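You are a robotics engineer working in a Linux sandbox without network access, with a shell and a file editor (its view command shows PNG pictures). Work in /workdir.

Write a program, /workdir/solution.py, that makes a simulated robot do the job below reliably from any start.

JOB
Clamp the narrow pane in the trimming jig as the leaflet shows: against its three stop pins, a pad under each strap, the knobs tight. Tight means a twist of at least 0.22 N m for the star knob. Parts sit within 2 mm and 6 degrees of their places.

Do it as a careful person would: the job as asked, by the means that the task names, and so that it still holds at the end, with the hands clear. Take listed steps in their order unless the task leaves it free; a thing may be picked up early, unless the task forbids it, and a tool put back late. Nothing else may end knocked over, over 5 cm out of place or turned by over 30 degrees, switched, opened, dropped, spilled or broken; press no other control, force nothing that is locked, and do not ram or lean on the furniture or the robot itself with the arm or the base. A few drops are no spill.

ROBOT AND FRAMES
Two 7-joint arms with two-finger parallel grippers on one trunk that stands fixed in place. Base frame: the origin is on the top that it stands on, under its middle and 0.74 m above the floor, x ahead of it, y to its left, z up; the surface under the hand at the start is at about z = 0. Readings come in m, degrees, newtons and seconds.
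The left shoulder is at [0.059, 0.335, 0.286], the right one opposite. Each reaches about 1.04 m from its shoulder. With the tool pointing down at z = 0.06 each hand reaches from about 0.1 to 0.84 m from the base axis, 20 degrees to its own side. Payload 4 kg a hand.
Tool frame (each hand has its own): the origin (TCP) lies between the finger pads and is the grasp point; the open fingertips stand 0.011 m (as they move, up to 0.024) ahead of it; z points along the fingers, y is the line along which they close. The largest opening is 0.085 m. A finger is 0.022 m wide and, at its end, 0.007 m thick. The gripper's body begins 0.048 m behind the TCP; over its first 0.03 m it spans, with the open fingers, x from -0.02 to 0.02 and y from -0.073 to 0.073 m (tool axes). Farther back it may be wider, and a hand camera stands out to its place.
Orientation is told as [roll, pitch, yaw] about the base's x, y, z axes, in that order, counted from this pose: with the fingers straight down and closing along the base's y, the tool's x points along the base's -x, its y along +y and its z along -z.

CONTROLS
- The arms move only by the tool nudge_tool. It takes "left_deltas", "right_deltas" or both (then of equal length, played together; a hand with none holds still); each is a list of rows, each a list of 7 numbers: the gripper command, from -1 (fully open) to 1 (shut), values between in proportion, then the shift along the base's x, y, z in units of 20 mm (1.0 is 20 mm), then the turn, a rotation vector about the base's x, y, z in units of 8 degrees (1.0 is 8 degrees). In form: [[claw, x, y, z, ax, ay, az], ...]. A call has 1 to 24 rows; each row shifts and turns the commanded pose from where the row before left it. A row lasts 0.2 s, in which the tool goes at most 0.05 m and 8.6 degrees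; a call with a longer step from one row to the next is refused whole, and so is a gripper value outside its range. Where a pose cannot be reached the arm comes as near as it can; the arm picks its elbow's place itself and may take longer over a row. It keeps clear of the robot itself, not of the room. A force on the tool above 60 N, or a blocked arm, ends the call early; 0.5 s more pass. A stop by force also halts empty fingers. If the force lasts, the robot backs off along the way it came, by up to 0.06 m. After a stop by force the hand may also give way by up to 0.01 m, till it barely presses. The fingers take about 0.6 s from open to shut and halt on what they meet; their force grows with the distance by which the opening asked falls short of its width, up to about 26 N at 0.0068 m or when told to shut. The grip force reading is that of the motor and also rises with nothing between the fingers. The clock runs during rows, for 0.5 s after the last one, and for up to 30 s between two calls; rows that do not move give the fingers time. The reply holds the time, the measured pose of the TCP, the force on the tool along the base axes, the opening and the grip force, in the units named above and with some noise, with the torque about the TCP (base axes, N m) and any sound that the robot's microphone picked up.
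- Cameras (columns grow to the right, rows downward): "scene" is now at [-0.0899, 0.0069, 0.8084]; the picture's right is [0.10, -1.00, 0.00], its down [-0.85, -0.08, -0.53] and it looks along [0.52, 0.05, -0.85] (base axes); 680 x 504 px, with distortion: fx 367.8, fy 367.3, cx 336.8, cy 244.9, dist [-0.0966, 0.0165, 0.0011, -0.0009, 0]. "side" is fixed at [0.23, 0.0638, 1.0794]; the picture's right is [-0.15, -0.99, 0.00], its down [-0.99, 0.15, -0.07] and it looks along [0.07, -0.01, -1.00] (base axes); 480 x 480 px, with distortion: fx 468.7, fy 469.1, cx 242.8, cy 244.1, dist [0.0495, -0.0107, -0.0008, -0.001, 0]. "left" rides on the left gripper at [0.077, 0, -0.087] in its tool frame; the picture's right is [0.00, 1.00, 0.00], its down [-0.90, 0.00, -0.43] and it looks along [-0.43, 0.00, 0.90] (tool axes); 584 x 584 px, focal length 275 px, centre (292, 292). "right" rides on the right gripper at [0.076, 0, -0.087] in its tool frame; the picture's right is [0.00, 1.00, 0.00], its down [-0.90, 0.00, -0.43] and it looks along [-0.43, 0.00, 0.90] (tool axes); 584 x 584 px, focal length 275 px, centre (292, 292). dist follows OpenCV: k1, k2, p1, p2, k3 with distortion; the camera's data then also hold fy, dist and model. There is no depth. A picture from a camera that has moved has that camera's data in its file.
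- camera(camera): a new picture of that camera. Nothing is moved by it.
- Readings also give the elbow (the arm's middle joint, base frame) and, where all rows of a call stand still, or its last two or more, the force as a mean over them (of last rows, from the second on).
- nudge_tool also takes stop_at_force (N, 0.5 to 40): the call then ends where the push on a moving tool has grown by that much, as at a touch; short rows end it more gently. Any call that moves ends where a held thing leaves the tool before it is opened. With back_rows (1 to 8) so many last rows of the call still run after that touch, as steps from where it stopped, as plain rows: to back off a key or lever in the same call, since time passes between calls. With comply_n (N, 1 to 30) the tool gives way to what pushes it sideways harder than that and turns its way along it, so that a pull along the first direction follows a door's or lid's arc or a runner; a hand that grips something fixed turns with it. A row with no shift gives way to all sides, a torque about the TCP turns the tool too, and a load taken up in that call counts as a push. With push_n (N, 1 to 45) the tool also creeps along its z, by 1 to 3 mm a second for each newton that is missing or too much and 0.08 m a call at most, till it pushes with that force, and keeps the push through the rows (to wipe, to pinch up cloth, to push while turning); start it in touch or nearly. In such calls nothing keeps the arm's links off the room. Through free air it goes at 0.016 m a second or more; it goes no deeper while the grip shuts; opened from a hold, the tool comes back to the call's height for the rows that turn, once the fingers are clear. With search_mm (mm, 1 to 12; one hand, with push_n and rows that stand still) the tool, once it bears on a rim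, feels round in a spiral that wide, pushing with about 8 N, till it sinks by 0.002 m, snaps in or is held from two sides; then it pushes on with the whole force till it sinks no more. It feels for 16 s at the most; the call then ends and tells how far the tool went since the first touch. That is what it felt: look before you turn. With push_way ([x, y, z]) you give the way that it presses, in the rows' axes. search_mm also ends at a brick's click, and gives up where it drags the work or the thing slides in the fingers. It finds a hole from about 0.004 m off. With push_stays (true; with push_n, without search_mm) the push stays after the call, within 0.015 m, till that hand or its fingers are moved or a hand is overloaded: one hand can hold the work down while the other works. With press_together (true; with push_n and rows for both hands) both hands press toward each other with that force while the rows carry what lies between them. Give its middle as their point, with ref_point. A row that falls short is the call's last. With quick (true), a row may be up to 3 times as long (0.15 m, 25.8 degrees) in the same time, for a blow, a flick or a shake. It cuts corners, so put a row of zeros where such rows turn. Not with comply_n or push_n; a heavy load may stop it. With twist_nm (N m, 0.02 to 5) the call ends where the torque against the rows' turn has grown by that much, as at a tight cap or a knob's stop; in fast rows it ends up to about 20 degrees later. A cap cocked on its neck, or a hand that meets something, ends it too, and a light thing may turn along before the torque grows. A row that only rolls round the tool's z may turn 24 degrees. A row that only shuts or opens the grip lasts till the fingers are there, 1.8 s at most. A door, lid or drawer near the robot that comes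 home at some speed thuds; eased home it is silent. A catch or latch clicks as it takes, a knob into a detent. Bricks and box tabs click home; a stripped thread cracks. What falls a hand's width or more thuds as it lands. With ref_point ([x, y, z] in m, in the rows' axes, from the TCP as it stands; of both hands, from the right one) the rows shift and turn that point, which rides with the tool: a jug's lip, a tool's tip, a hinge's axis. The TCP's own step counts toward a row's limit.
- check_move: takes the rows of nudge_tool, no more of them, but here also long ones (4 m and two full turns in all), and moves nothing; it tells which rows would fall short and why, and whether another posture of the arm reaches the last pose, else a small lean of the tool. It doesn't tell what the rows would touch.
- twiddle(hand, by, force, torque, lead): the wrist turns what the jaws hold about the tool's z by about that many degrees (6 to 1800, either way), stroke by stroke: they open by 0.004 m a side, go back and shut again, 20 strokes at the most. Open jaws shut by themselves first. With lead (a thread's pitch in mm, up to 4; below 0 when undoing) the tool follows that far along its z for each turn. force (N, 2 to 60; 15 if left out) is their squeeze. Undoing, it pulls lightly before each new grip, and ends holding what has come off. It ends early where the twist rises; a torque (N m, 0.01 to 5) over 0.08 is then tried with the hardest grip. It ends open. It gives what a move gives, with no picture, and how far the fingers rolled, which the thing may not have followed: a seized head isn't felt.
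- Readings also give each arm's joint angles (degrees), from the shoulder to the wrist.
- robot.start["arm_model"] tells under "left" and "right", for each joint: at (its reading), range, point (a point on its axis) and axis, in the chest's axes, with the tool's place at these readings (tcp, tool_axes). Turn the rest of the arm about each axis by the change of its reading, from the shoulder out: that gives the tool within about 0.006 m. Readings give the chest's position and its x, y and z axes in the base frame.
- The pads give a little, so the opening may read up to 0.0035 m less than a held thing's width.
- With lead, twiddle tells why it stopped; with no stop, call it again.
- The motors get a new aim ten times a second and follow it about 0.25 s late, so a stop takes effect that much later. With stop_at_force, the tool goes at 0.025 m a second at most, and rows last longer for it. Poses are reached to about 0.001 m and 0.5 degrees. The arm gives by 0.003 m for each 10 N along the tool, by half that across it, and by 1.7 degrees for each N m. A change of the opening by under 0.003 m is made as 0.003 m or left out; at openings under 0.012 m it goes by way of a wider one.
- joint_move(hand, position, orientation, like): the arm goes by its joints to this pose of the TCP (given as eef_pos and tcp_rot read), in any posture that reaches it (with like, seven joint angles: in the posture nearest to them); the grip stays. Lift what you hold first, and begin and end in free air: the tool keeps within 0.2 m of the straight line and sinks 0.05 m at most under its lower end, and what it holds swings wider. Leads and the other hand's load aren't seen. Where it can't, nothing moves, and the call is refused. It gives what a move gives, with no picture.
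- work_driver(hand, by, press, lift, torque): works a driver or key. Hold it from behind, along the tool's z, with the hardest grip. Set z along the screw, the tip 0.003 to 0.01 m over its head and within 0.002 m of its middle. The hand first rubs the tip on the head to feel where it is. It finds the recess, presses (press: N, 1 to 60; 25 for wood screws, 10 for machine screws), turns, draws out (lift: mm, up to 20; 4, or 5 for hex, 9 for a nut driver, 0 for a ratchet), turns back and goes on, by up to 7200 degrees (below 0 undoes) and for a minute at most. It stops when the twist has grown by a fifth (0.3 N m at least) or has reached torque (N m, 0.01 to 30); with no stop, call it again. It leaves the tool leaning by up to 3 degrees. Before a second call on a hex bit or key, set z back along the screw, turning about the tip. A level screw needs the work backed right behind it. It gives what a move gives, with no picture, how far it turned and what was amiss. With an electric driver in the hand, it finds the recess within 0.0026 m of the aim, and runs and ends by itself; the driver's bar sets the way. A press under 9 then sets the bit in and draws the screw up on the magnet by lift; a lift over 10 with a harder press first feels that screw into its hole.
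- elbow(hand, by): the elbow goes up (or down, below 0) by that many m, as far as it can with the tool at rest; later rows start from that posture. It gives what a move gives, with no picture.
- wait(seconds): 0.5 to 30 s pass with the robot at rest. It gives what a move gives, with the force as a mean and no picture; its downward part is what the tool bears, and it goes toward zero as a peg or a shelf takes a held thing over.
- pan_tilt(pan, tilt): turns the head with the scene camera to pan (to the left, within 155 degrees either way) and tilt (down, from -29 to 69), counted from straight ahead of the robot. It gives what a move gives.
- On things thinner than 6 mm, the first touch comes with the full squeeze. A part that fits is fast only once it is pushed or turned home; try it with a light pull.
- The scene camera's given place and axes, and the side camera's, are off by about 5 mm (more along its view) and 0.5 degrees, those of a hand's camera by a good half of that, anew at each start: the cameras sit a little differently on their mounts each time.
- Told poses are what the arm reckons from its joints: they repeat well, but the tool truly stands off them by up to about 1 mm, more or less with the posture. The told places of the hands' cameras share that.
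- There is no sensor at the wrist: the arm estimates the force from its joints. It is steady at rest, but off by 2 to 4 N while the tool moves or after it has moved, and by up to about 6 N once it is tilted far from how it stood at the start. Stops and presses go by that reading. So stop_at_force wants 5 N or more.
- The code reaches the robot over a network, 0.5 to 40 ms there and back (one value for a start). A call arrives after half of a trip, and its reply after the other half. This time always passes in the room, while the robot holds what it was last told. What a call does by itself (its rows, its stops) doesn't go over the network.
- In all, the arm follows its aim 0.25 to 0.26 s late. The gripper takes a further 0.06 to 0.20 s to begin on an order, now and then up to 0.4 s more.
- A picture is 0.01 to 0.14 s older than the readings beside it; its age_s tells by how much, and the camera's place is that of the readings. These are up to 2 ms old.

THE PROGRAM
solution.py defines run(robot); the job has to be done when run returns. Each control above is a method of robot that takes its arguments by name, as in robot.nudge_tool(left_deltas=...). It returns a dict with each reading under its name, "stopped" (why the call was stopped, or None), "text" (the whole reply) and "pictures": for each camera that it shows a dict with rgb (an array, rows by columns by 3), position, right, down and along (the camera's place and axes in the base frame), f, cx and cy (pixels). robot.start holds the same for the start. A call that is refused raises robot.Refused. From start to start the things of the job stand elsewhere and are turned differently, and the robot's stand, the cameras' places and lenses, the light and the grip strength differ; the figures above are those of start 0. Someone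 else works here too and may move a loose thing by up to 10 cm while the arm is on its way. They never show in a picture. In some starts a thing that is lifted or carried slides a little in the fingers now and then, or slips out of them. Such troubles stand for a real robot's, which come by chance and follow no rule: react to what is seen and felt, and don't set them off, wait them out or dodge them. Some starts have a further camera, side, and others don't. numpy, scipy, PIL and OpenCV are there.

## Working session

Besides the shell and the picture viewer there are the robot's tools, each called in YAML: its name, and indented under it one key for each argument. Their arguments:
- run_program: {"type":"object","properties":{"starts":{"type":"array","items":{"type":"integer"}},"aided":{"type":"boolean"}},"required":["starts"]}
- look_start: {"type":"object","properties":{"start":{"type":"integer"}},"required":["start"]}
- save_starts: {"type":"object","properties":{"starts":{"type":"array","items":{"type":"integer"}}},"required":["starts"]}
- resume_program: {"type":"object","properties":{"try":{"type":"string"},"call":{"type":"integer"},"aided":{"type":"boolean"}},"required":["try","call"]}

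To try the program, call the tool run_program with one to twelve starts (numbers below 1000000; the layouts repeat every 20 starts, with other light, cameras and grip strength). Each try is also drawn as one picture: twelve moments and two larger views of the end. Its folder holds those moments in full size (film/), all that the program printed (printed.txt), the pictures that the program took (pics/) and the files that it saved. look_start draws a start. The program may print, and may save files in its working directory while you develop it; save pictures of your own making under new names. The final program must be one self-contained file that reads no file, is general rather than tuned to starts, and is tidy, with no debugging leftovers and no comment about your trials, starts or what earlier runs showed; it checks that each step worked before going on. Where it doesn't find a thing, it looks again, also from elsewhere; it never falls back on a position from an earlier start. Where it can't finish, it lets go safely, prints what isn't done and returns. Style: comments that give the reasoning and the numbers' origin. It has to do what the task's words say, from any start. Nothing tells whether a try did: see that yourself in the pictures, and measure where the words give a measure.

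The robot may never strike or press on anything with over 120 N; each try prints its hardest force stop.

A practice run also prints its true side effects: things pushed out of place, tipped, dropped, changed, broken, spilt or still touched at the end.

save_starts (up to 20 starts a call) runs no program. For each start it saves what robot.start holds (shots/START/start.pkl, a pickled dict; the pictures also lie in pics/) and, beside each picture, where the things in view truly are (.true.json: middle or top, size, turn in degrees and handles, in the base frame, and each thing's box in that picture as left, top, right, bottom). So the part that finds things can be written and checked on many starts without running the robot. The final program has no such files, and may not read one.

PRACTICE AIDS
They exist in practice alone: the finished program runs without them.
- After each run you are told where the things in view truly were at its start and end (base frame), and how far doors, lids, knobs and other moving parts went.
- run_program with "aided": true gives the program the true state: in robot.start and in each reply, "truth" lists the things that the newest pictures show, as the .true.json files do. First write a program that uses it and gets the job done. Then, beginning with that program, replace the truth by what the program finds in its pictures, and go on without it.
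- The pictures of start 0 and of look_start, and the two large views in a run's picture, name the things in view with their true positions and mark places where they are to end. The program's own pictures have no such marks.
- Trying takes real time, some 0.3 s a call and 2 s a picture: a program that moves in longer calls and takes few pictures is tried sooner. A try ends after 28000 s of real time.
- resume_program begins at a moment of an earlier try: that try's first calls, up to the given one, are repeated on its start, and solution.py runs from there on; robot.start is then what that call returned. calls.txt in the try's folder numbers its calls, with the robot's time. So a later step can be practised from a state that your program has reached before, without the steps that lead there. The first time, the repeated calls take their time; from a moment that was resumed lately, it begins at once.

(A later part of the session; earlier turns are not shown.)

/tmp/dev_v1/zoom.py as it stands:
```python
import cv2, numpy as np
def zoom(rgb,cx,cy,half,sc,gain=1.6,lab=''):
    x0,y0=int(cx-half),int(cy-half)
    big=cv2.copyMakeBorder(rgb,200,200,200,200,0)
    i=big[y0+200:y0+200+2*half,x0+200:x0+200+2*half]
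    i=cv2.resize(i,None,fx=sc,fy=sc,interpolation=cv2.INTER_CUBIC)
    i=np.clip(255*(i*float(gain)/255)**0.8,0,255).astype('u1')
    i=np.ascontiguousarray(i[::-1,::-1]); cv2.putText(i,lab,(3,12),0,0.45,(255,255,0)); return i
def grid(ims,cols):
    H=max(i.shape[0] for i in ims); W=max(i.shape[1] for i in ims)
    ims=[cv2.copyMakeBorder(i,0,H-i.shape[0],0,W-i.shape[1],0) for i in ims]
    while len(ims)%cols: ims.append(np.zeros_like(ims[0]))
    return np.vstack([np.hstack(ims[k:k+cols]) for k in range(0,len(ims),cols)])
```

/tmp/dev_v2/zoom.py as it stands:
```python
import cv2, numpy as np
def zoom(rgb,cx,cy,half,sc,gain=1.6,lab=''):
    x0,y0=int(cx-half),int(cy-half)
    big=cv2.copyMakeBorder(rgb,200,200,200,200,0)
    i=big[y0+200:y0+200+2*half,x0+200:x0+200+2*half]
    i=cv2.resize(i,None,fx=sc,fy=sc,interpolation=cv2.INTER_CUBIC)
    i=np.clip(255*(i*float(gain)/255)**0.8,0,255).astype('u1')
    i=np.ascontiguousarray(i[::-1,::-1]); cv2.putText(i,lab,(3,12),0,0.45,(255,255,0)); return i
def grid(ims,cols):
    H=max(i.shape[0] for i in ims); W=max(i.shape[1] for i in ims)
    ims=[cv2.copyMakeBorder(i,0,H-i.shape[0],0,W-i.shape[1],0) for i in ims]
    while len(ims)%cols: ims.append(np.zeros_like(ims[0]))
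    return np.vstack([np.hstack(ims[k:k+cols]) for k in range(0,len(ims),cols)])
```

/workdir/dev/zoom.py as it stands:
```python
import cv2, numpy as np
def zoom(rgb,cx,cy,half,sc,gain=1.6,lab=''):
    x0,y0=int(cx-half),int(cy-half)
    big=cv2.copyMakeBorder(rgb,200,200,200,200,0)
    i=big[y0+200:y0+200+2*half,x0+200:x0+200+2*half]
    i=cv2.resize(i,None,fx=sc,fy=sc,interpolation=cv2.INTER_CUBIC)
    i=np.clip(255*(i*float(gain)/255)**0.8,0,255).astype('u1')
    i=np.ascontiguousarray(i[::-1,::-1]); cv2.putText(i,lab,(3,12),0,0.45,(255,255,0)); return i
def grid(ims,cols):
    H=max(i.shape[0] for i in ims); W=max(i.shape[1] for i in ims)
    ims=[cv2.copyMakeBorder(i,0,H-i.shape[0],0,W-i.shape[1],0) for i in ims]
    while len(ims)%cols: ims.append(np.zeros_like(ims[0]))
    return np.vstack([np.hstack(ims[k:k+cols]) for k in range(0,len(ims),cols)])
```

run_program:
  starts: [4,9,10,11,12,13,14,15,16,17,18,19]

```text
start 4: the program ran to its end; ended at 1058 s after 417 calls; force stops 0; side effects: none; picture: runs/010_start4/film.png
truly, at the start (base frame, m): stop pin middle [0.489, 0.353, 0.017], turned 87.0 degrees; stop pin middle [0.48, 0.219, 0.017], turned 86.0 degrees; stop pin middle [0.42, 0.162, 0.009], turned -175.0 degrees; narrow framed pane middle [0.276, 0.31, 0.005], turned -84.0 degrees; plywood pad middle [0.217, -0.059, 0.006], turned -28.0 degrees; short clamp strap middle [0.339, -0.195, 0.006], turned -67.0 degrees; plywood pad middle [0.31, -0.285, 0.006], turned 109.0 degrees; short clamp strap middle [0.473, -0.201, 0.006], turned -83.0 degrees; star knob middle [0.216, -0.216, 0.011], turned 149.0 degrees; star knob middle [0.381, -0.28, 0.011], turned 31.0 degrees; pin block middle [0.405, 0.27, 0.01],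 turned -90.0 degrees; leaflet middle [0.678, 0.079, 0.133], turned -85.0 degrees
truly, at the end (base frame, m): stop pin middle [0.355, 0.085, 0.023], turned 24.0 degrees; stop pin middle [0.318, 0.05, 0.023], turned 58.0 degrees; stop pin middle [0.318, -0.05, 0.023], turned 131.0 degrees; narrow framed pane middle [0.355, 0.0, 0.025], turned -90.0 degrees; plywood pad middle [0.355, 0.044, 0.034], turned 90.0 degrees; short clamp strap middle [0.392, -0.045, 0.046], turned -90.0 degrees; plywood pad middle [0.355, -0.045, 0.034], turned 90.0 degrees; short clamp strap middle [0.392, 0.045, 0.046], turned -90.0 degrees; star knob middle [0.399, -0.045, 0.063], turned 148.0 degrees; star knob middle [0.399, 0.045, 0.063], turned -14.0 degrees
The pane is clamped.
real 1161 cpu 103

start 9: the program ran to its end; ended at 1130 s after 442 calls; force stops 0; side effects: none; picture: runs/010_start9/film.png
truly, at the start (base frame, m): stop pin middle [0.506, 0.389, 0.017], turned 116.0 degrees; stop pin middle [0.509, 0.286, 0.017], turned -132.0 degrees; stop pin middle [0.263, 0.167, 0.017], turned -70.0 degrees; narrow framed pane middle [0.214, 0.299, 0.005], turned -57.0 degrees; plywood pad middle [0.308, -0.193, 0.006], turned -4.0 degrees; short clamp strap middle [0.417, -0.178, 0.006], turned 74.0 degrees; plywood pad middle [0.361, -0.33, 0.006], turned -121.0 degrees; short clamp strap middle [0.443, -0.299, 0.006], turned 21.0 degrees; star knob middle [0.196, -0.303, 0.011], turned 128.0 degrees; star knob middle [0.37, -0.257, 0.011], turned -122.0 degrees; pin block middle [0.405, 0.27, 0.01], turned -90.0 degrees; leaflet middle [0.625, -0.042, 0.133], turned -78.0 degrees
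truly, at the end (base frame, m): stop pin middle [0.319, 0.05, 0.023], turned 57.0 degrees; stop pin middle [0.318, -0.05, 0.023], turned -72.0 degrees; stop pin middle [0.355, 0.085, 0.023], turned -67.0 degrees; narrow framed pane middle [0.355, 0.001, 0.025], turned -90.0 degrees; plywood pad middle [0.355, -0.045, 0.034], turned 90.0 degrees; short clamp strap middle [0.392, 0.044, 0.046], turned -90.0 degrees; plywood pad middle [0.355, 0.045, 0.034], turned 90.0 degrees; short clamp strap middle [0.393, -0.045, 0.046], turned -90.0 degrees; star knob middle [0.399, 0.045, 0.063], turned 116.0 degrees; star knob middle [0.399, -0.045, 0.063], turned -152.0 degrees
Trouble: the stop pin is no longer where it was.
The pane is clamped.
real 1198 cpu 81

start 10: the program ran to its end; ended at 1021 s after 438 calls; force stops 0; side effects: none; picture: runs/010_start10/film.png
truly, at the start (base frame, m): stop pin middle [0.353, 0.4, 0.017], turned -28.0 degrees; stop pin middle [0.474, 0.254, 0.017], turned 76.0 degrees; stop pin middle [0.518, 0.05, 0.017], turned -16.0 degrees; narrow framed pane middle [0.227, 0.278, 0.005], turned -83.0 degrees; plywood pad middle [0.167, -0.045, 0.006], turned -42.0 degrees; short clamp strap middle [0.341, -0.193, 0.006], turned -102.0 degrees; plywood pad middle [0.11, -0.224, 0.006], turned -109.0 degrees; short clamp strap middle [0.456, -0.208, 0.006], turned -104.0 degrees; star knob middle [0.316, -0.381, 0.011], turned 149.0 degrees; star knob middle [0.446, -0.329, 0.011], turned -179.0 degrees; pin block middle [0.405, 0.27, 0.01], turned -90.0 degrees; leaflet middle [0.674, -0.02, 0.133], turned -100.0 degrees
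truly, at the end (base frame, m): stop pin middle [0.318, 0.05, 0.023], turned -92.0 degrees; stop pin middle [0.318, -0.05, 0.023], turned 43.0 degrees; stop pin middle [0.355, 0.084, 0.023], turned -44.0 degrees; narrow framed pane middle [0.354, 0.0, 0.025], turned -90.0 degrees; plywood pad middle [0.355, 0.045, 0.034], turned -90.0 degrees; short clamp strap middle [0.393, 0.045, 0.046], turned -90.0 degrees; plywood pad middle [0.355, -0.045, 0.034], turned -90.0 degrees; short clamp strap middle [0.393, -0.045, 0.046], turned -90.0 degrees; star knob middle [0.399, -0.045, 0.063], turned 148.0 degrees; star knob middle [0.399, 0.045, 0.063], turned 172.0 degrees
The pane is clamped.
real 1100 cpu 80

start 11: the program ran to its end; ended at 1038 s after 442 calls; force stops 0; side effects: none; picture: runs/010_start11/film.png
truly, at the start (base frame, m): stop pin middle [0.513, 0.352, 0.017], turned 50.0 degrees; stop pin middle [0.497, 0.205, 0.017], turned -141.0 degrees; stop pin middle [0.446, 0.161, 0.017], turned -119.0 degrees; narrow framed pane middle [0.22, 0.289, 0.005], turned 87.0 degrees; plywood pad middle [0.296, -0.186, 0.006], turned -154.0 degrees; short clamp strap middle [0.496, -0.213, 0.006], turned 123.0 degrees; plywood pad middle [0.371, -0.22, 0.006], turned 20.0 degrees; short clamp strap middle [0.458, -0.301, 0.006], turned 116.0 degrees; star knob middle [0.256, -0.393, 0.011], turned 93.0 degrees; star knob middle [0.451, -0.414, 0.011], turned 166.0 degrees; leaflet middle [0.639, 0.089, 0.133], turned -92.0 degrees; pin block middle [0.405, 0.27, 0.01], turned -90.0 degrees; tape measure middle [0.725, -0.48, 0.033], turned -115.0 degrees
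truly, at the end (base frame, m): stop pin middle [0.318, 0.05, 0.023], turned -11.0 degrees; stop pin middle [0.355, 0.084, 0.023], turned -144.0 degrees; stop pin middle [0.318, -0.05, 0.023], turned -151.0 degrees; narrow framed pane middle [0.354, 0.0, 0.025], turned 90.0 degrees; plywood pad middle [0.355, 0.045, 0.034], turned 90.0 degrees; short clamp strap middle [0.392, 0.045, 0.046], turned -90.0 degrees; plywood pad middle [0.355, -0.046, 0.034], turned 90.0 degrees; short clamp strap middle [0.392, -0.045, 0.046], turned -90.0 degrees; star knob middle [0.399, 0.045, 0.063], turned 32.0 degrees; star knob middle [0.399, -0.045, 0.063], turned 178.0 degrees
Trouble: the star knob slipped out of the right hand.
The pane is clamped.
real 1106 cpu 84

start 12: the program ran to its end; ended at 1111 s after 458 calls; force stops 0; side effects: none; picture: runs/010_start12/film.png
truly, at the start (base frame, m): stop pin middle [0.567, 0.281, 0.017], turned -41.0 degrees; stop pin middle [0.396, 0.278, 0.023], turned -100.0 degrees; stop pin middle [0.491, 0.244, 0.017], turned -160.0 degrees; narrow framed pane middle [0.264, 0.254, 0.005], turned -61.0 degrees; plywood pad middle [0.221, -0.111, 0.006], turned 159.0 degrees; short clamp strap middle [0.37, -0.195, 0.006], turned -6.0 degrees; plywood pad middle [0.21, -0.308, 0.006], turned -165.0 degrees; short clamp strap middle [0.286, -0.22, 0.006], turned -101.0 degrees; star knob middle [0.233, -0.377, 0.011], turned -34.0 degrees; star knob middle [0.409, -0.342, 0.011], turned -82.0 degrees; leaflet middle [0.64, -0.038, 0.133], turned -107.0 degrees; pin block middle [0.396, 0.278, 0.01], turned -100.0 degrees
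truly, at the end (base frame, m): stop pin middle [0.318, 0.05, 0.023], turned -100.0 degrees; stop pin middle [0.318, -0.05, 0.023], turned -131.0 degrees; stop pin middle [0.355, 0.085, 0.023], turned 169.0 degrees; narrow framed pane middle [0.355, 0.0, 0.025], turned -90.0 degrees; plywood pad middle [0.356, 0.045, 0.034], turned 90.0 degrees; short clamp strap middle [0.392, 0.045, 0.046], turned -90.0 degrees; plywood pad middle [0.355, -0.045, 0.034], turned 90.0 degrees; short clamp strap middle [0.392, -0.044, 0.046], turned -90.0 degrees; star knob middle [0.399, 0.045, 0.063], turned -74.0 degrees; star knob middle [0.399, -0.045, 0.063], turned -95.0 degrees
Trouble: the pane is no longer where it was.
The pane is clamped.
real 1239 cpu 100

start 13: the program ran to its end; ended at 1300 s after 574 calls; force stops 0; side effects: none; picture: runs/010_start13/film.png
truly, at the start (base frame, m): stop pin middle [0.284, 0.024, 0.017], turned -118.0 degrees; stop pin middle [0.459, 0.111, 0.017], turned -40.0 degrees; stop pin middle [0.45, -0.044, 0.017], turned 51.0 degrees; narrow framed pane middle [0.165, -0.007, 0.005], turned 148.0 degrees; plywood pad middle [0.186, -0.375, 0.006], turned 66.0 degrees; short clamp strap middle [0.433, -0.324, 0.006], turned -45.0 degrees; plywood pad middle [0.327, -0.49, 0.006], turned -3.0 degrees; short clamp strap middle [0.35, -0.412, 0.006], turned 175.0 degrees; star knob middle [0.171, -0.528, 0.011], turned -121.0 degrees; star knob middle [0.466, -0.55, 0.011], turned -167.0 degrees; leaflet middle [0.634, -0.139, 0.133], turned -82.0 degrees; pin block middle [0.355, 0.07, 0.01], turned -90.0 degrees
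truly, at the end (base frame, m): stop pin middle [0.305, -0.115, 0.023], turned -124.0 degrees; stop pin middle [0.268, -0.25, 0.023], turned -47.0 degrees; stop pin middle [0.268, -0.15, 0.023], turned 21.0 degrees; narrow framed pane middle [0.304, -0.199, 0.025], turned 90.0 degrees; plywood pad middle [0.306, -0.244, 0.034], turned 90.0 degrees; short clamp strap middle [0.343, -0.155, 0.046], turned -90.0 degrees; plywood pad middle [0.305, -0.155, 0.034], turned 90.0 degrees; short clamp strap middle [0.343, -0.246, 0.046], turned -90.0 degrees; star knob middle [0.349, -0.155, 0.063], turned -95.0 degrees; star knob middle [0.349, -0.245, 0.063], turned -156.0 degrees
Trouble: the stop pin is no longer where it was.
The pane is clamped.
real 1401 cpu 107

start 14: the program ran to its end; ended at 1398 s after 628 calls; force stops 0; side effects: none; picture: runs/010_start14/film.png
truly, at the start (base frame, m): stop pin middle [0.515, 0.331, 0.017], turned 160.0 degrees; stop pin middle [0.472, 0.273, 0.017], turned -139.0 degrees; stop pin middle [0.486, 0.114, 0.017], turned 136.0 degrees; narrow framed pane middle [0.274, 0.234, 0.005], turned -142.0 degrees; plywood pad middle [0.235, -0.15, 0.006], turned -38.0 degrees; short clamp strap middle [0.453, -0.189, 0.006], turned 74.0 degrees; plywood pad middle [0.141, -0.142, 0.006], turned 136.0 degrees; short clamp strap middle [0.419, -0.25, 0.006], turned -101.0 degrees; star knob middle [0.208, -0.331, 0.011], turned 19.0 degrees; star knob middle [0.35, -0.331, 0.011], turned -74.0 degrees; leaflet middle [0.645, 0.078, 0.133], turned -85.0 degrees; pin block middle [0.405, 0.27, 0.01], turned -90.0 degrees
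truly, at the end (base frame, m): stop pin middle [0.318, 0.05, 0.023], turned 101.0 degrees; stop pin middle [0.355, 0.084, 0.023], turned -169.0 degrees; stop pin middle [0.318, -0.05, 0.023], turned 115.0 degrees; narrow framed pane middle [0.354, 0.0, 0.025], turned 90.0 degrees; plywood pad middle [0.355, 0.045, 0.034], turned 90.0 degrees; short clamp strap middle [0.392, -0.046, 0.046], turned -90.0 degrees; plywood pad middle [0.355, -0.045, 0.034], turned 90.0 degrees; short clamp strap middle [0.392, 0.045, 0.046], turned -90.0 degrees; star knob middle [0.399, -0.045, 0.063], turned -6.0 degrees; star knob middle [0.399, 0.045, 0.063], turned -61.0 degrees
Trouble: the stop pin slipped out of the left hand.
Trouble: the pane slipped out of the right hand.
Trouble: the pane is no longer where it was.
Trouble: the pane is no longer where it was.
Trouble: the pane is no longer where it was.
Trouble: the pane is no longer where it was.
Trouble: the pane is no longer where it was.
Trouble: the pane is no longer where it was.
Trouble: the pane is no longer where it was.
Trouble: the pane is no longer where it was.
Trouble: the pane is no longer where it was.
Trouble: the pane is no longer where it was.
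Trouble: the pane is no longer where it was.
Trouble: the pane slipped out of the right hand.
The pane is clamped.
real 1588 cpu 180

start 15: the program ran to its end; ended at 1202 s after 433 calls; force stops 0; side effects: none; picture: runs/010_start15/film.png
truly, at the start (base frame, m): stop pin middle [0.381, 0.328, 0.017], turned -137.0 degrees; stop pin middle [0.336, 0.284, 0.017], turned 177.0 degrees; stop pin middle [0.378, 0.067, 0.017], turned 50.0 degrees; narrow framed pane middle [0.206, 0.236, 0.005], turned 140.0 degrees; plywood pad middle [0.214, -0.214, 0.006], turned 26.0 degrees; short clamp strap middle [0.511, -0.264, 0.006], turned -100.0 degrees; plywood pad middle [0.426, -0.422, 0.006], turned 154.0 degrees; short clamp strap middle [0.456, -0.346, 0.006], turned -111.0 degrees; star knob middle [0.212, -0.348, 0.011], turned 133.0 degrees; star knob middle [0.474, -0.499, 0.011], turned 151.0 degrees; leaflet middle [0.6, 0.007, 0.133], turned -85.0 degrees; pin block middle [0.405, 0.17, 0.01], turned -90.0 degrees
truly, at the end (base frame, m): stop pin middle [0.318, -0.05, 0.023], turned 162.0 degrees; stop pin middle [0.355, -0.015, 0.023], turned 179.0 degrees; stop pin middle [0.318, -0.15, 0.023], turned 48.0 degrees; narrow framed pane middle [0.355, -0.099, 0.025], turned 90.0 degrees; plywood pad middle [0.355, -0.145, 0.034], turned -90.0 degrees; short clamp strap middle [0.392, -0.145, 0.046], turned -90.0 degrees; plywood pad middle [0.356, -0.055, 0.034], turned -89.0 degrees; short clamp strap middle [0.392, -0.055, 0.046], turned -90.0 degrees; star knob middle [0.399, -0.145, 0.063], turned 115.0 degrees; star knob middle [0.399, -0.055, 0.063], turned 176.0 degrees
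The pane is clamped.
real 1296 cpu 72

start 16: the program ran to its end; ended at 738 s after 476 calls; force stops 0; side effects: none; picture: runs/010_start16/film.png
truly, at the start (base frame, m): stop pin middle [0.334, 0.252, 0.017], turned -57.0 degrees; stop pin middle [0.491, 0.27, 0.017], turned -134.0 degrees; stop pin middle [0.502, 0.052, 0.017], turned 141.0 degrees; narrow framed pane middle [0.2, 0.174, 0.005], turned -77.0 degrees; plywood pad middle [0.233, -0.115, 0.006], turned 7.0 degrees; short clamp strap middle [0.387, -0.192, 0.006], turned -95.0 degrees; plywood pad middle [0.069, -0.107, 0.006], turned 38.0 degrees; short clamp strap middle [0.375, -0.142, 0.006], turned -93.0 degrees; star knob middle [0.335, -0.247, 0.011], turned -63.0 degrees; star knob middle [0.401, -0.412, 0.011], turned -113.0 degrees; pin block middle [0.405, 0.27, 0.01], turned -90.0 degrees; leaflet middle [0.667, 0.039, 0.133], turned -83.0 degrees; tape measure middle [0.725, -0.48, 0.033], turned -115.0 degrees
truly, at the end (base frame, m): stop pin middle [0.319, 0.05, 0.023], turned -58.0 degrees; stop pin middle [0.319, -0.05, 0.023], turned 163.0 degrees; stop pin middle [0.355, 0.084, 0.023], turned 139.0 degrees; narrow framed pane middle [0.355, 0.0, 0.025], turned -90.0 degrees; plywood pad middle [0.354, -0.046, 0.034], turned 90.0 degrees; short clamp strap middle [0.393, 0.044, 0.046], turned -90.0 degrees; plywood pad middle [0.355, 0.045, 0.034], turned -91.0 degrees; short clamp strap middle [0.375, -0.142, 0.006], turned -93.0 degrees; star knob middle [0.335, -0.247, 0.011], turned -63.0 degrees; star knob middle [0.401, -0.412, 0.011], turned -113.0 degrees
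Trouble: the pad slipped out of the left hand.
Trouble: the part is no longer where it was.
Trouble: the part is no longer where it was.
Trouble: the part is no longer where it was.
Trouble: the part is no longer where it was.
Trouble: the part is no longer where it was.
Trouble: the part is no longer where it was.
Trouble: the part is no longer where it was.
Trouble: the part is no longer where it was.
Trouble: the part is no longer where it was.
Trouble: the part is no longer where it was.
Trouble: the part is no longer where it was.
Trouble: the part is no longer where it was.
Trouble: the part is no longer where it was.
Trouble: the part is no longer where it was.
Trouble: the part is no longer where it was.
Trouble: the part is no longer where it was.
Trouble: the part is no longer where it was.
Trouble: the part is no longer where it was.
Trouble: the part is no longer where it was.
Trouble: the part is no longer where it was.
Not done: right strap, left star knob, right star knob.
real 892 cpu 148

start 17: the program ran to its end; ended at 1133 s after 452 calls; force stops 0; side effects: none; picture: runs/010_start17/film.png
truly, at the start (base frame, m): stop pin middle [0.512, 0.227, 0.017], turned 61.0 degrees; stop pin middle [0.317, 0.109, 0.017], turned -150.0 degrees; stop pin middle [0.507, 0.044, 0.017], turned -150.0 degrees; narrow framed pane middle [0.159, 0.02, 0.005], turned -75.0 degrees; plywood pad middle [0.187, -0.192, 0.006], turned -96.0 degrees; short clamp strap middle [0.397, -0.288, 0.006], turned -149.0 degrees; plywood pad middle [0.26, -0.357, 0.006], turned 157.0 degrees; short clamp strap middle [0.476, -0.294, 0.006], turned 16.0 degrees; star knob middle [0.189, -0.322, 0.011], turned -101.0 degrees; star knob middle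 [0.268, -0.457, 0.011], turned 120.0 degrees; leaflet middle [0.657, -0.096, 0.133], turned -85.0 degrees; pin block middle [0.405, 0.17, 0.01], turned -90.0 degrees
truly, at the end (base frame, m): stop pin middle [0.355, -0.015, 0.023], turned 29.0 degrees; stop pin middle [0.319, -0.15, 0.023], turned -151.0 degrees; stop pin middle [0.318, -0.05, 0.023], turned -180.0 degrees; narrow framed pane middle [0.355, -0.099, 0.025], turned 90.0 degrees; plywood pad middle [0.355, -0.145, 0.034], turned -90.0 degrees; short clamp strap middle [0.392, -0.145, 0.046], turned -90.0 degrees; plywood pad middle [0.355, -0.055, 0.034], turned -90.0 degrees; short clamp strap middle [0.392, -0.055, 0.046], turned -90.0 degrees; star knob middle [0.399, -0.145, 0.063], turned -120.0 degrees; star knob middle [0.399, -0.055, 0.063], turned 137.0 degrees
Trouble: the pad doesn't stay where it was seen.
The pane is clamped.
real 1228 cpu 91

start 18: the program ran to its end; ended at 1097 s after 408 calls; force stops 0; side effects: none; picture: runs/010_start18/film.png
truly, at the start (base frame, m): stop pin middle [0.581, 0.34, 0.017], turned 45.0 degrees; stop pin middle [0.39, 0.406, 0.023], turned -98.0 degrees; stop pin middle [0.329, 0.311, 0.017], turned -129.0 degrees; narrow framed pane middle [0.232, 0.238, 0.005], turned -118.0 degrees; plywood pad middle [0.178, 0.028, 0.006], turned -54.0 degrees; short clamp strap middle [0.404, -0.12, 0.006], turned -102.0 degrees; plywood pad middle [0.198, -0.127, 0.006], turned -144.0 degrees; short clamp strap middle [0.433, -0.209, 0.006], turned -132.0 degrees; star knob middle [0.105, -0.218, 0.011], turned 179.0 degrees; star knob middle [0.283, -0.321, 0.011], turned -151.0 degrees; leaflet middle [0.598, -0.024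, 0.133], turned -92.0 degrees; pin block middle [0.39, 0.406, 0.01], turned -98.0 degrees
truly, at the end (base frame, m): stop pin middle [0.318, 0.05, 0.023], turned -15.0 degrees; stop pin middle [0.318, 0.15, 0.023], turned -156.0 degrees; stop pin middle [0.355, 0.184, 0.023], turned -130.0 degrees; narrow framed pane middle [0.355, 0.1, 0.025], turned -90.0 degrees; plywood pad middle [0.356, 0.145, 0.034], turned -90.0 degrees; short clamp strap middle [0.393, 0.144, 0.046], turned -90.0 degrees; plywood pad middle [0.356, 0.055, 0.034], turned 90.0 degrees; short clamp strap middle [0.393, 0.054, 0.046], turned -90.0 degrees; star knob middle [0.399, 0.145, 0.063], turned 166.0 degrees; star knob middle [0.399, 0.055, 0.063], turned -166.0 degrees; pin block middle [0.39, 0.406, 0.01], turned -98.0 degrees
The pane is clamped.
real 1206 cpu 71

start 19: the program ran to its end; ended at 970 s after 408 calls; force stops 0; side effects: none; picture: runs/010_start19/film.png
truly, at the start (base frame, m): stop pin middle [0.36, -0.083, 0.017], turned -104.0 degrees; stop pin middle [0.467, 0.045, 0.017], turned -152.0 degrees; stop pin middle [0.469, -0.09, 0.017], turned -128.0 degrees; narrow framed pane middle [0.216, -0.004, 0.005], turned 158.0 degrees; plywood pad middle [0.187, -0.365, 0.006], turned -11.0 degrees; short clamp strap middle [0.381, -0.484, 0.006], turned 104.0 degrees; plywood pad middle [0.264, -0.417, 0.006], turned -133.0 degrees; short clamp strap middle [0.395, -0.64, 0.006], turned -177.0 degrees; star knob middle [0.166, -0.529, 0.011], turned 79.0 degrees; star knob middle [0.314, -0.631, 0.011], turned 38.0 degrees; pin block middle [0.405, 0.02, 0.01], turned -90.0 degrees; leaflet middle [0.586, -0.359, 0.133], turned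 -102.0 degrees; masking tape middle [0.715, 0.23, 0.013], turned -90.0 degrees
truly, at the end (base frame, m): stop pin middle [0.355, -0.166, 0.023], turned -106.0 degrees; stop pin middle [0.318, -0.3, 0.023], turned 177.0 degrees; stop pin middle [0.318, -0.2, 0.023], turned -160.0 degrees; narrow framed pane middle [0.354, -0.249, 0.025], turned 90.0 degrees; plywood pad middle [0.355, -0.295, 0.034], turned 90.0 degrees; short clamp strap middle [0.392, -0.295, 0.046], turned -90.0 degrees; plywood pad middle [0.355, -0.204, 0.034], turned -90.0 degrees; short clamp strap middle [0.393, -0.205, 0.046], turned -90.0 degrees; star knob middle [0.399, -0.205, 0.063], turned 88.0 degrees; star knob middle [0.399, -0.295, 0.063], turned 55.0 degrees; brass end plate middle [0.405, 0.9, 0.005], turned -90.0 degrees
The pane is clamped.
real 1066 cpu 75
```

```bash
cd /workdir; grep -n -v -E '^\s+(hop|\[pic|jig|load|judge)' runs/010_start16/dev.txt | cut -c1-260 | sed -n '60,175p'
```

```text
262:      things: star knob [ 401. -413.   18.] 1.00/0.80; pin block [405. 270.  19.] 0.80/0.94; star knob [ 333. -249.   18.] 0.75/0.91; pad [ 233. -115.   11.] 1.00/0.90; strap [ 375. -143.   10.] 0.81/0.86; strap [ 386. -195.   10.] 0.58/0.88
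264:      two views [ 0.03  0.22 -0.1 ] 0.88 [ 232.9 -115.1   -0.1] 96.6
265:      gripped 27.900000000000002 [ 1.2  0.7 -0.6]
266:      stopped: stopped in row 6 (left hand): the held thing left the tool; the commanded pose is now the measured one
267:Trouble: the pad slipped out of the left hand.
268:== right pad t=410
270:      things: star knob [ 401. -413.   18.] 1.00/0.80; pin block [405. 270.  19.] 0.80/0.94; star knob [ 333. -248.   18.] 0.86/0.90; pad [ 231. -116.   11.] 1.00/0.90; strap [ 385. -194.   10.] 0.77/0.87; strap [ 374. -143.   10.] 0.74/0.87
274:== right pad t=415
275:   pick pad upright [ 231. -116.   11.] left lean 0 cost 0.0 spare 12 None
278:      things: star knob [ 401. -413.   18.] 1.00/0.80; pin block [405. 270.  19.] 0.80/0.94; star knob [ 333. -248.   18.] 0.65/0.92; pad [ 232. -116.   11.] 1.00/0.92; strap [ 374. -143.   10.] 0.77/0.85; strap [ 386. -194.   10.] 0.67/0.87
280:      two views [ 0.21 -0.1   0.14] 0.9 [ 231.8 -115.7    0.1] 95.3
281:      gripped 27.900000000000002 [-1.1  0.6  2.5]
286:   put pad in right pad [354. -37.  57.] lean 0 cost 2.1 spare 5
297:      stopped: stopped in row 1 (left hand): the force on the tool changed by as much as was asked; the commanded pose now lies on the row's line, as far along as th
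298:      lowered [-0.17  0.37  1.26] [ 1.1 -1.   1.2] True
299:      settled [ 0.13 -0.63  1.16] [0.7 1.9 1.7]
308:== left strap t=456
309:   pick strap upright [ 386. -194.   10.] left lean 0 cost 0.0 spare 12 None
312:      things: star knob [ 401. -413.   18.] 1.00/0.80; pin block [405. 270.  19.] 0.80/0.94; star knob [ 333. -247.   18.] 0.86/0.87; strap [ 386. -193.   10.] 0.89/0.84
314:      two views [-0.23  0.2  -0.54] 0.77 [ 392.4 -193.1   -0.5] -5.9
315:      gripped 21.9 [0.2 1.4 1.9]
320:   put strap in left strap [396.  44.  66.] lean 0 cost 0.3 spare 12
332:      lowered [-0.16 -0.05  1.79] [ 0.3  1.1 -1.1] False
341:== right strap t=491
344:      things: star knob [ 401. -413.   18.] 1.00/0.80; star knob [ 333. -247.   18.] 0.86/0.87; pin block [407. 269.  19.] 0.47/0.91; strap [ 373. -142.   10.] 0.69/0.89
345:   pick strap upright [ 373. -142.   10.] left lean 0 cost -11.8 spare 12 [-11.48050297 -27.71638598   0.        ]
348:      things: star knob [ 401. -413.   18.] 1.00/0.80; pin block [407. 269.  19.] 0.47/0.91; star knob [ 333. -247.   18.] 0.88/0.86
349:Trouble: the part is no longer where it was.
350:== right strap t=502
352:      things: star knob [ 401. -413.   18.] 1.00/0.80; pin block [407. 269.  19.] 0.47/0.91; star knob [ 333. -247.   18.] 0.88/0.83; strap [ 375. -142.   10.] 0.48/0.95
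358:== right strap t=506
359:   pick strap upright [ 375. -142.   10.] left lean 0 cost -13.0 spare 12 [-11.48050297 -27.71638598   0.        ]
362:      things: star knob [ 401. -413.   18.] 1.00/0.80; pin block [407. 269.  19.] 0.47/0.91; star knob [ 333. -247.   18.] 0.94/0.83
363:Trouble: the part is no longer where it was.
364:== right strap t=511
366:      things: star knob [ 401. -413.   18.] 1.00/0.80; pin block [407. 269.  19.] 0.47/0.91; star knob [ 333. -247.   18.] 0.88/0.87
372:== right strap t=515
375:      things: star knob [ 401. -413.   18.] 1.00/0.80; star knob [ 333. -247.   18.] 0.88/0.87; pin block [407. 268.  19.] 0.62/0.88; strap [ 373. -143.   10.] 0.81/0.84
376:   pick strap upright [ 373. -143.   10.] left lean 0 cost -12.1 spare 12 [-11.48050297 -27.71638598   0.        ]
379:      things: star knob [ 401. -413.   18.] 1.00/0.80; pin block [407. 268.  19.] 0.62/0.88; star knob [ 333. -247.   18.] 0.88/0.84
380:Trouble: the part is no longer where it was.
381:== right strap t=524
383:      things: star knob [ 401. -413.   18.] 1.00/0.80; pin block [407. 268.  19.] 0.62/0.88; star knob [ 333. -247.   18.] 0.94/0.86
389:== right strap t=528
392:      things: star knob [ 401. -413.   18.] 1.00/0.80; star knob [ 333. -247.   18.] 0.94/0.86; pin block [407. 268.  19.] 0.60/0.90; strap [ 373. -142.   10.] 0.76/0.84
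393:   pick strap upright [ 373. -142.   10.] left lean 0 cost -12.1 spare 12 [-11.48050297 -27.71638598   0.        ]
396:      things: star knob [ 401. -413.   18.] 1.00/0.80; pin block [407. 268.  19.] 0.60/0.90; star knob [ 333. -247.   18.] 0.88/0.86
397:Trouble: the part is no longer where it was.
398:== right strap t=537
400:      things: star knob [ 401. -413.   18.] 1.00/0.80; pin block [407. 268.  19.] 0.60/0.90; star knob [ 333. -247.   18.] 0.88/0.87
406:== right strap t=542
409:      things: star knob [ 401. -413.   18.] 1.00/0.80; star knob [ 333. -247.   18.] 0.88/0.87; pin block [407. 268.  19.] 0.60/0.91; strap [ 373. -142.   10.] 0.77/0.83
410:   pick strap upright [ 373. -142.   10.] left lean 0 cost -12.0 spare 12 [-11.48050297 -27.71638598   0.        ]
413:      things: star knob [ 401. -413.   18.] 1.00/0.80; pin block [407. 268.  19.] 0.60/0.91; star knob [ 333. -247.   18.] 0.94/0.84
414:Trouble: the part is no longer where it was.
415:== right strap t=551
417:      things: star knob [ 401. -413.   18.] 1.00/0.80; pin block [407. 268.  19.] 0.60/0.91; star knob [ 333. -247.   18.] 0.88/0.84; strap [ 375. -142.   10.] 0.51/0.94
423:== right strap t=555
424:   pick strap upright [ 375. -142.   10.] left lean 0 cost -12.8 spare 12 [-11.48050297 -27.71638598   0.        ]
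427:      things: star knob [ 401. -413.   18.] 1.00/0.80; pin block [407. 268.  19.] 0.60/0.91; star knob [ 333. -247.   18.] 0.94/0.87
428:Trouble: the part is no longer where it was.
429:== right strap t=561
431:      things: star knob [ 401. -413.   18.] 1.00/0.80; pin block [407. 268.  19.] 0.60/0.91; star knob [ 333. -247.   18.] 0.88/0.85
437:== right strap t=565
440:      things: star knob [ 401. -413.   18.] 1.00/0.80; star knob [ 333. -247.   18.] 0.88/0.85; pin block [407. 268.  19.] 0.61/0.89; strap [ 373. -143.   10.] 0.77/0.84
441:   pick strap upright [ 373. -143.   10.] left lean 0 cost -12.2 spare 12 [-11.48050297 -27.71638598   0.        ]
444:      things: star knob [ 401. -413.   18.] 1.00/0.80; pin block [407. 268.  19.] 0.61/0.89; star knob [ 333. -247.   18.] 0.94/0.86
445:Trouble: the part is no longer where it was.
446:== right strap t=574
448:      things: star knob [ 401. -413.   18.] 1.00/0.80; pin block [407. 268.  19.] 0.61/0.89; star knob [ 333. -247.   18.] 0.88/0.86; strap [ 375. -142.   10.] 0.53/0.94
454:== right strap t=578
455:   pick strap upright [ 375. -142.   10.] left lean 0 cost -12.9 spare 12 [-11.48050297 -27.71638598   0.        ]
458:      things: star knob [ 401. -413.   18.] 1.00/0.80; pin block [407. 268.  19.] 0.61/0.89; star knob [ 333. -247.   18.] 0.88/0.87
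459:Trouble: the part is no longer where it was.
460:== right strap t=583
462:      things: star knob [ 401. -413.   18.] 1.00/0.80; pin block [407. 268.  19.] 0.61/0.89; star knob [ 333. -247.   18.] 0.88/0.84
468:== right strap t=587
471:      things: star knob [ 401. -413.   18.] 1.00/0.80; star knob [ 333. -247.   18.] 0.88/0.84; pin block [407. 268.  19.] 0.62/0.90; strap [ 373. -143.   10.] 0.77/0.84
472:   pick strap upright [ 373. -143.   10.] left lean 0 cost -12.2 spare 12 [-11.48050297 -27.71638598   0.        ]
475:      things: star knob [ 401. -413.   18.] 1.00/0.80; pin block [407. 268.  19.] 0.62/0.90; star knob [ 333. -247.   18.] 0.88/0.83
476:Trouble: the part is no longer where it was.
477:== right strap t=596
479:      things: star knob [ 401. -413.   18.] 1.00/0.80; pin block [407. 268.  19.] 0.62/0.90; star knob [ 333. -247.   18.] 0.88/0.86; strap [ 375. -142.   10.] 0.46/0.95
484:== right strap t=600
485:   pick strap upright [ 375. -142.   10.] left lean 0 cost -13.1 spare 12 [-11.48050297 -27.71638598   0.        ]
488:      things: star knob [ 401. -413.   18.] 1.00/0.80; pin block [407. 268.  19.] 0.62/0.90; star knob [ 333. -247.   18.] 0.88/0.83
489:Trouble: the part is no longer where it was.
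490:== right strap t=606
492:      things: star knob [ 401. -413.   18.] 1.00/0.80; pin block [407. 268.  19.] 0.62/0.90; star knob [ 333. -247.   18.] 0.81/0.87
498:== right strap t=610
501:      things: star knob [ 401. -413.   18.] 1.00/0.80; star knob [ 333. -247.   18.] 0.81/0.87; pin block [407. 268.  19.] 0.62/0.91; strap [ 373. -142.   10.] 0.77/0.83
502:   pick strap upright [ 373. -142.   10.] left lean 0 cost -12.0 spare 12 [-11.48050297 -27.71638598   0.        ]
505:      things: star knob [ 401. -413.   18.] 1.00/0.80; pin block [407. 268.  19.] 0.62/0.91; star knob [ 333. -247.   18.] 0.94/0.86
506:Trouble: the part is no longer where it was.
507:== right strap t=619
509:      things: star knob [ 401. -413.   18.] 1.00/0.80; pin block [407. 268.  19.] 0.62/0.91; star knob [ 333. -247.   18.] 0.94/0.84
515:== right strap t=624
518:      things: star knob [ 401. -413.   18.] 1.00/0.80; star knob [ 333. -247.   18.] 0.94/0.84; pin block [407. 268.  19.] 0.62/0.91; strap [ 373. -142.   10.] 0.77/0.84
519:   pick strap upright [ 373. -142.   10.] left lean 0 cost -12.0 spare 12 [-11.48050297 -27.71638598   0.        ]
522:      things: star knob [ 401. -413.   18.] 1.00/0.80; pin block [407. 268.  19.] 0.62/0.91; star knob [ 333. -247.   18.] 0.88/0.87
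523:Trouble: the part is no longer where it was.
524:== right strap t=633
526:      things: star knob [ 401. -413.   18.] 1.00/0.80; pin block [407. 268.  19.] 0.62/0.91; star knob [ 333. -247.   18.] 0.88/0.87; strap [ 375. -142.   10.] 0.47/0.95
532:== right strap t=637
533:   pick strap upright [ 375. -142.   10.] left lean 0 cost -12.9 spare 12 [-11.48050297 -27.71638598   0.        ]
536:      things: star knob [ 401. -413.   18.] 1.00/0.80; pin block [407. 268.  19.] 0.62/0.91; star knob [ 333. -247.   18.] 0.88/0.85
537:Trouble: the part is no longer where it was.
538:== right strap t=642
540:      things: star knob [ 401. -413.   18.] 1.00/0.80; pin block [407. 268.  19.] 0.62/0.91; star knob [ 333. -247.   18.] 0.88/0.86; strap [ 375. -142.   10.] 0.47/0.95
546:== right strap t=646
547:   pick strap upright [ 375. -142.   10.] left lean 0 cost -13.0 spare 12 [-11.48050297 -27.71638598   0.        ]
550:      things: star knob [ 401. -413.   18.] 1.00/0.80; pin block [407. 268.  19.] 0.62/0.91; star knob [ 333. -247.   18.] 0.88/0.85
551:Trouble: the part is no longer where it was.
552:== right strap t=651
554:      things: star knob [ 401. -413.   18.] 1.00/0.80; pin block [407. 268.  19.] 0.62/0.91; star knob [ 333. -247.   18.] 0.88/0.86
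560:== right strap t=655
```

View /workdir/runs/010_start16/film.png

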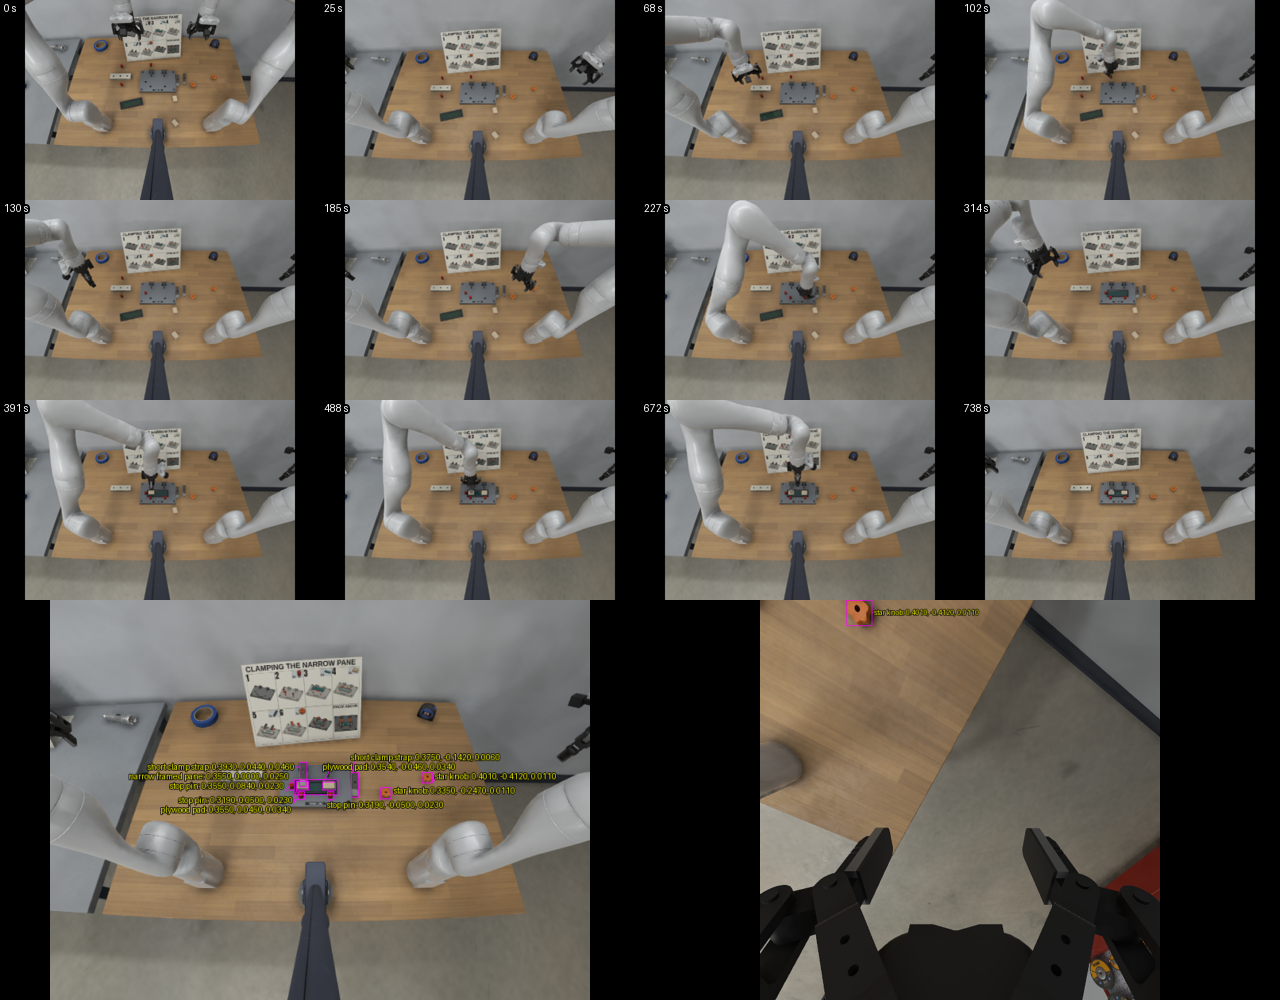

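```bash
cd /workdir; sed -n 341,362p runs/010_start16/dev.txt | cut -c1-200; cat dev/replay.py; ls runs/010_start16/pics | head -5; ls runs/010_start16/pics | wc -l
```

```text
== right strap t=491
      hop left [355.  -1. 200.] 0 [ 27.  27. -31.  96.  15.  61. -63.] off 2.0 492.1
      [pic 59 call 300]
      things: star knob [ 401. -413.   18.] 1.00/0.80; star knob [ 333. -247.   18.] 0.86/0.87; pin block [407. 269.  19.] 0.47/0.91; strap [ 373. -142.   10.] 0.69/0.89
   pick strap upright [ 373. -142.   10.] left lean 0 cost -11.8 spare 12 [-11.48050297 -27.71638598   0.        ]
      hop left [ 373. -142.  116.] 0 [ 46.  46. -20.  75.  17.  61.  22.] off 1.0 500.6
      [pic 60 call 303]
      things: star knob [ 401. -413.   18.] 1.00/0.80; pin block [407. 269.  19.] 0.47/0.91; star knob [ 333. -247.   18.] 0.88/0.86
Trouble: the part is no longer where it was.
== right strap t=502
      [pic 61 call 307]
      things: star knob [ 401. -413.   18.] 1.00/0.80; pin block [407. 269.  19.] 0.47/0.91; star knob [ 333. -247.   18.] 0.88/0.83; strap [ 375. -142.   10.] 0.48/0.95
      jig [ 1.02  0.16 -0.18] -0.58 0.91
      judge left stop pin [ 0.1 -0.1 -0. ] -0.0 q0.97 off 0.06 
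      judge right stop pin [ 0.1 -0.3  0. ] -60.0 q0.98 off 0.18 
      judge pane [-0.3  0.3 -0. ] 0.2 q0.88 off 0.07 
      judge right pad [-0.4  0.   0. ] -179.7 q0.91 off 0.19 
== right strap t=506
   pick strap upright [ 375. -142.   10.] left lean 0 cost -13.0 spare 12 [-11.48050297 -27.71638598   0.        ]
      hop left [ 375. -142.  116.] 0 [ 46.  46. -20.  75.  17.  61.  22.] off 1.0 509.7
      [pic 62 call 310]
      things: star knob [ 401. -413.   18.] 1.00/0.80; pin block [407. 269.  19.] 0.47/0.91; star knob [ 333. -247.   18.] 0.94/0.83
import pickle, json, glob, cv2, numpy as np, sys, os
exec(''.join(open(f).read() for f in sorted(glob.glob('/workdir/dev/p[1-8]_*.py'))))
exec(open('/workdir/dev/zoom.py').read())
np.set_printoptions(precision=2,suppress=True,linewidth=200)
def load(run):
    d=glob.glob(f'/workdir/runs/{run}*')[0]
    L=pickle.load(open(d+'/log.pkl','rb'))
    fs=[f for f in sorted(glob.glob(d+'/pics/*.png'),key=lambda f:int(os.path.basename(f).split('_')[0])) if not os.path.basename(f).startswith('000_')]
    for l,f in zip(L['log'],fs): l['file']=f
    return L
def picture(l):
    p=json.load(open(l['file'][:-4]+'.json')); p['rgb']=cv2.imread(l['file'])[:,:,::-1].copy(); return p
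class Fake:
    class Refused(Exception): pass
    def __init__(s,L):
        s.L=L; s.start=dict(L['log'][0]['read'],arm_model=L['arm_model']); s.i=0
    def camera(s,camera): 
        l=s.L['log'][s.i]; return dict(pictures={camera:picture(l)})
def at(bench,i):
    bench.robot.i=i; l=bench.robot.L['log'][i]; bench.readings.update(l['read'])
    h={h.side:h for h in bench.hands}.get(l['cam'])
    return bench.look(h)
def draw(v,items,gain=1.5,sc=3,half=110,centre=None,lab=''):
    """items: (shape,T[,others])"""
    c=v.project(items[0][1][:3,3]) if centre is None else np.array(centre)
    x0,y0=int(c[0]-half),int(c[1]-half)
    big=cv2.copyMakeBorder(v.rgb,400,400,400,400,0)
    i=cv2.resize(big[y0+400:y0+400+2*half,x0+400:x0+400+2*half],None,fx=sc,fy=sc,interpolation=cv2.INTER_CUBIC)
    i=np.ascontiguousarray(np.clip(255*(np.maximum(i,0)*gain/255)**0.8,0,255).astype('u1')[:,:,::-1])
    for it in items:
        t=Trace(v,*it).match(1)
        for p,tr,o in zip(t.uv,t.trust,t.offset):
            q=(p-(x0,y0)+0.5)*sc-0.5; g=tr*np.exp(-0.5*(o/0.8)**2)
            cv2.circle(i,(int(round(q[0])),int(round(q[1]))),1,(0,int(255*g),int(255*(1-g))),-1)
    cv2.putText(i,lab,(3,14),0,0.5,(0,255,255))
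    return i
def setup(run):
    import re
    L=load(run); job=Job(Fake(L)); b=job.bench
    txt=open(glob.glob(f'/workdir/runs/{run}*')[0]+'/printed.txt').read()
    d=glob.glob(f'/workdir/runs/{run}*')[0]; new=os.path.exists(d+'/dev.txt')
    if new: txt=open(d+'/dev.txt').read()
    for h in b.hands:
        m=re.search(r'cal %s \[(.*?)\] \S+ \[(.*?)\]'%h.side,txt)
        if m:
            x=np.array(m.group(1).split(),float); h.mount=(np.eye(4) if new else pose((76.3,0,-86.7),(-20,-20,88.33)))@pose(x[:3],x[3:6]); b.jig=flat(*np.array(m.group(2).split(),float))
    return L,job,b
000_left.json
000_left.png
000_right.json
000_right.png
000_scene.json
228
```

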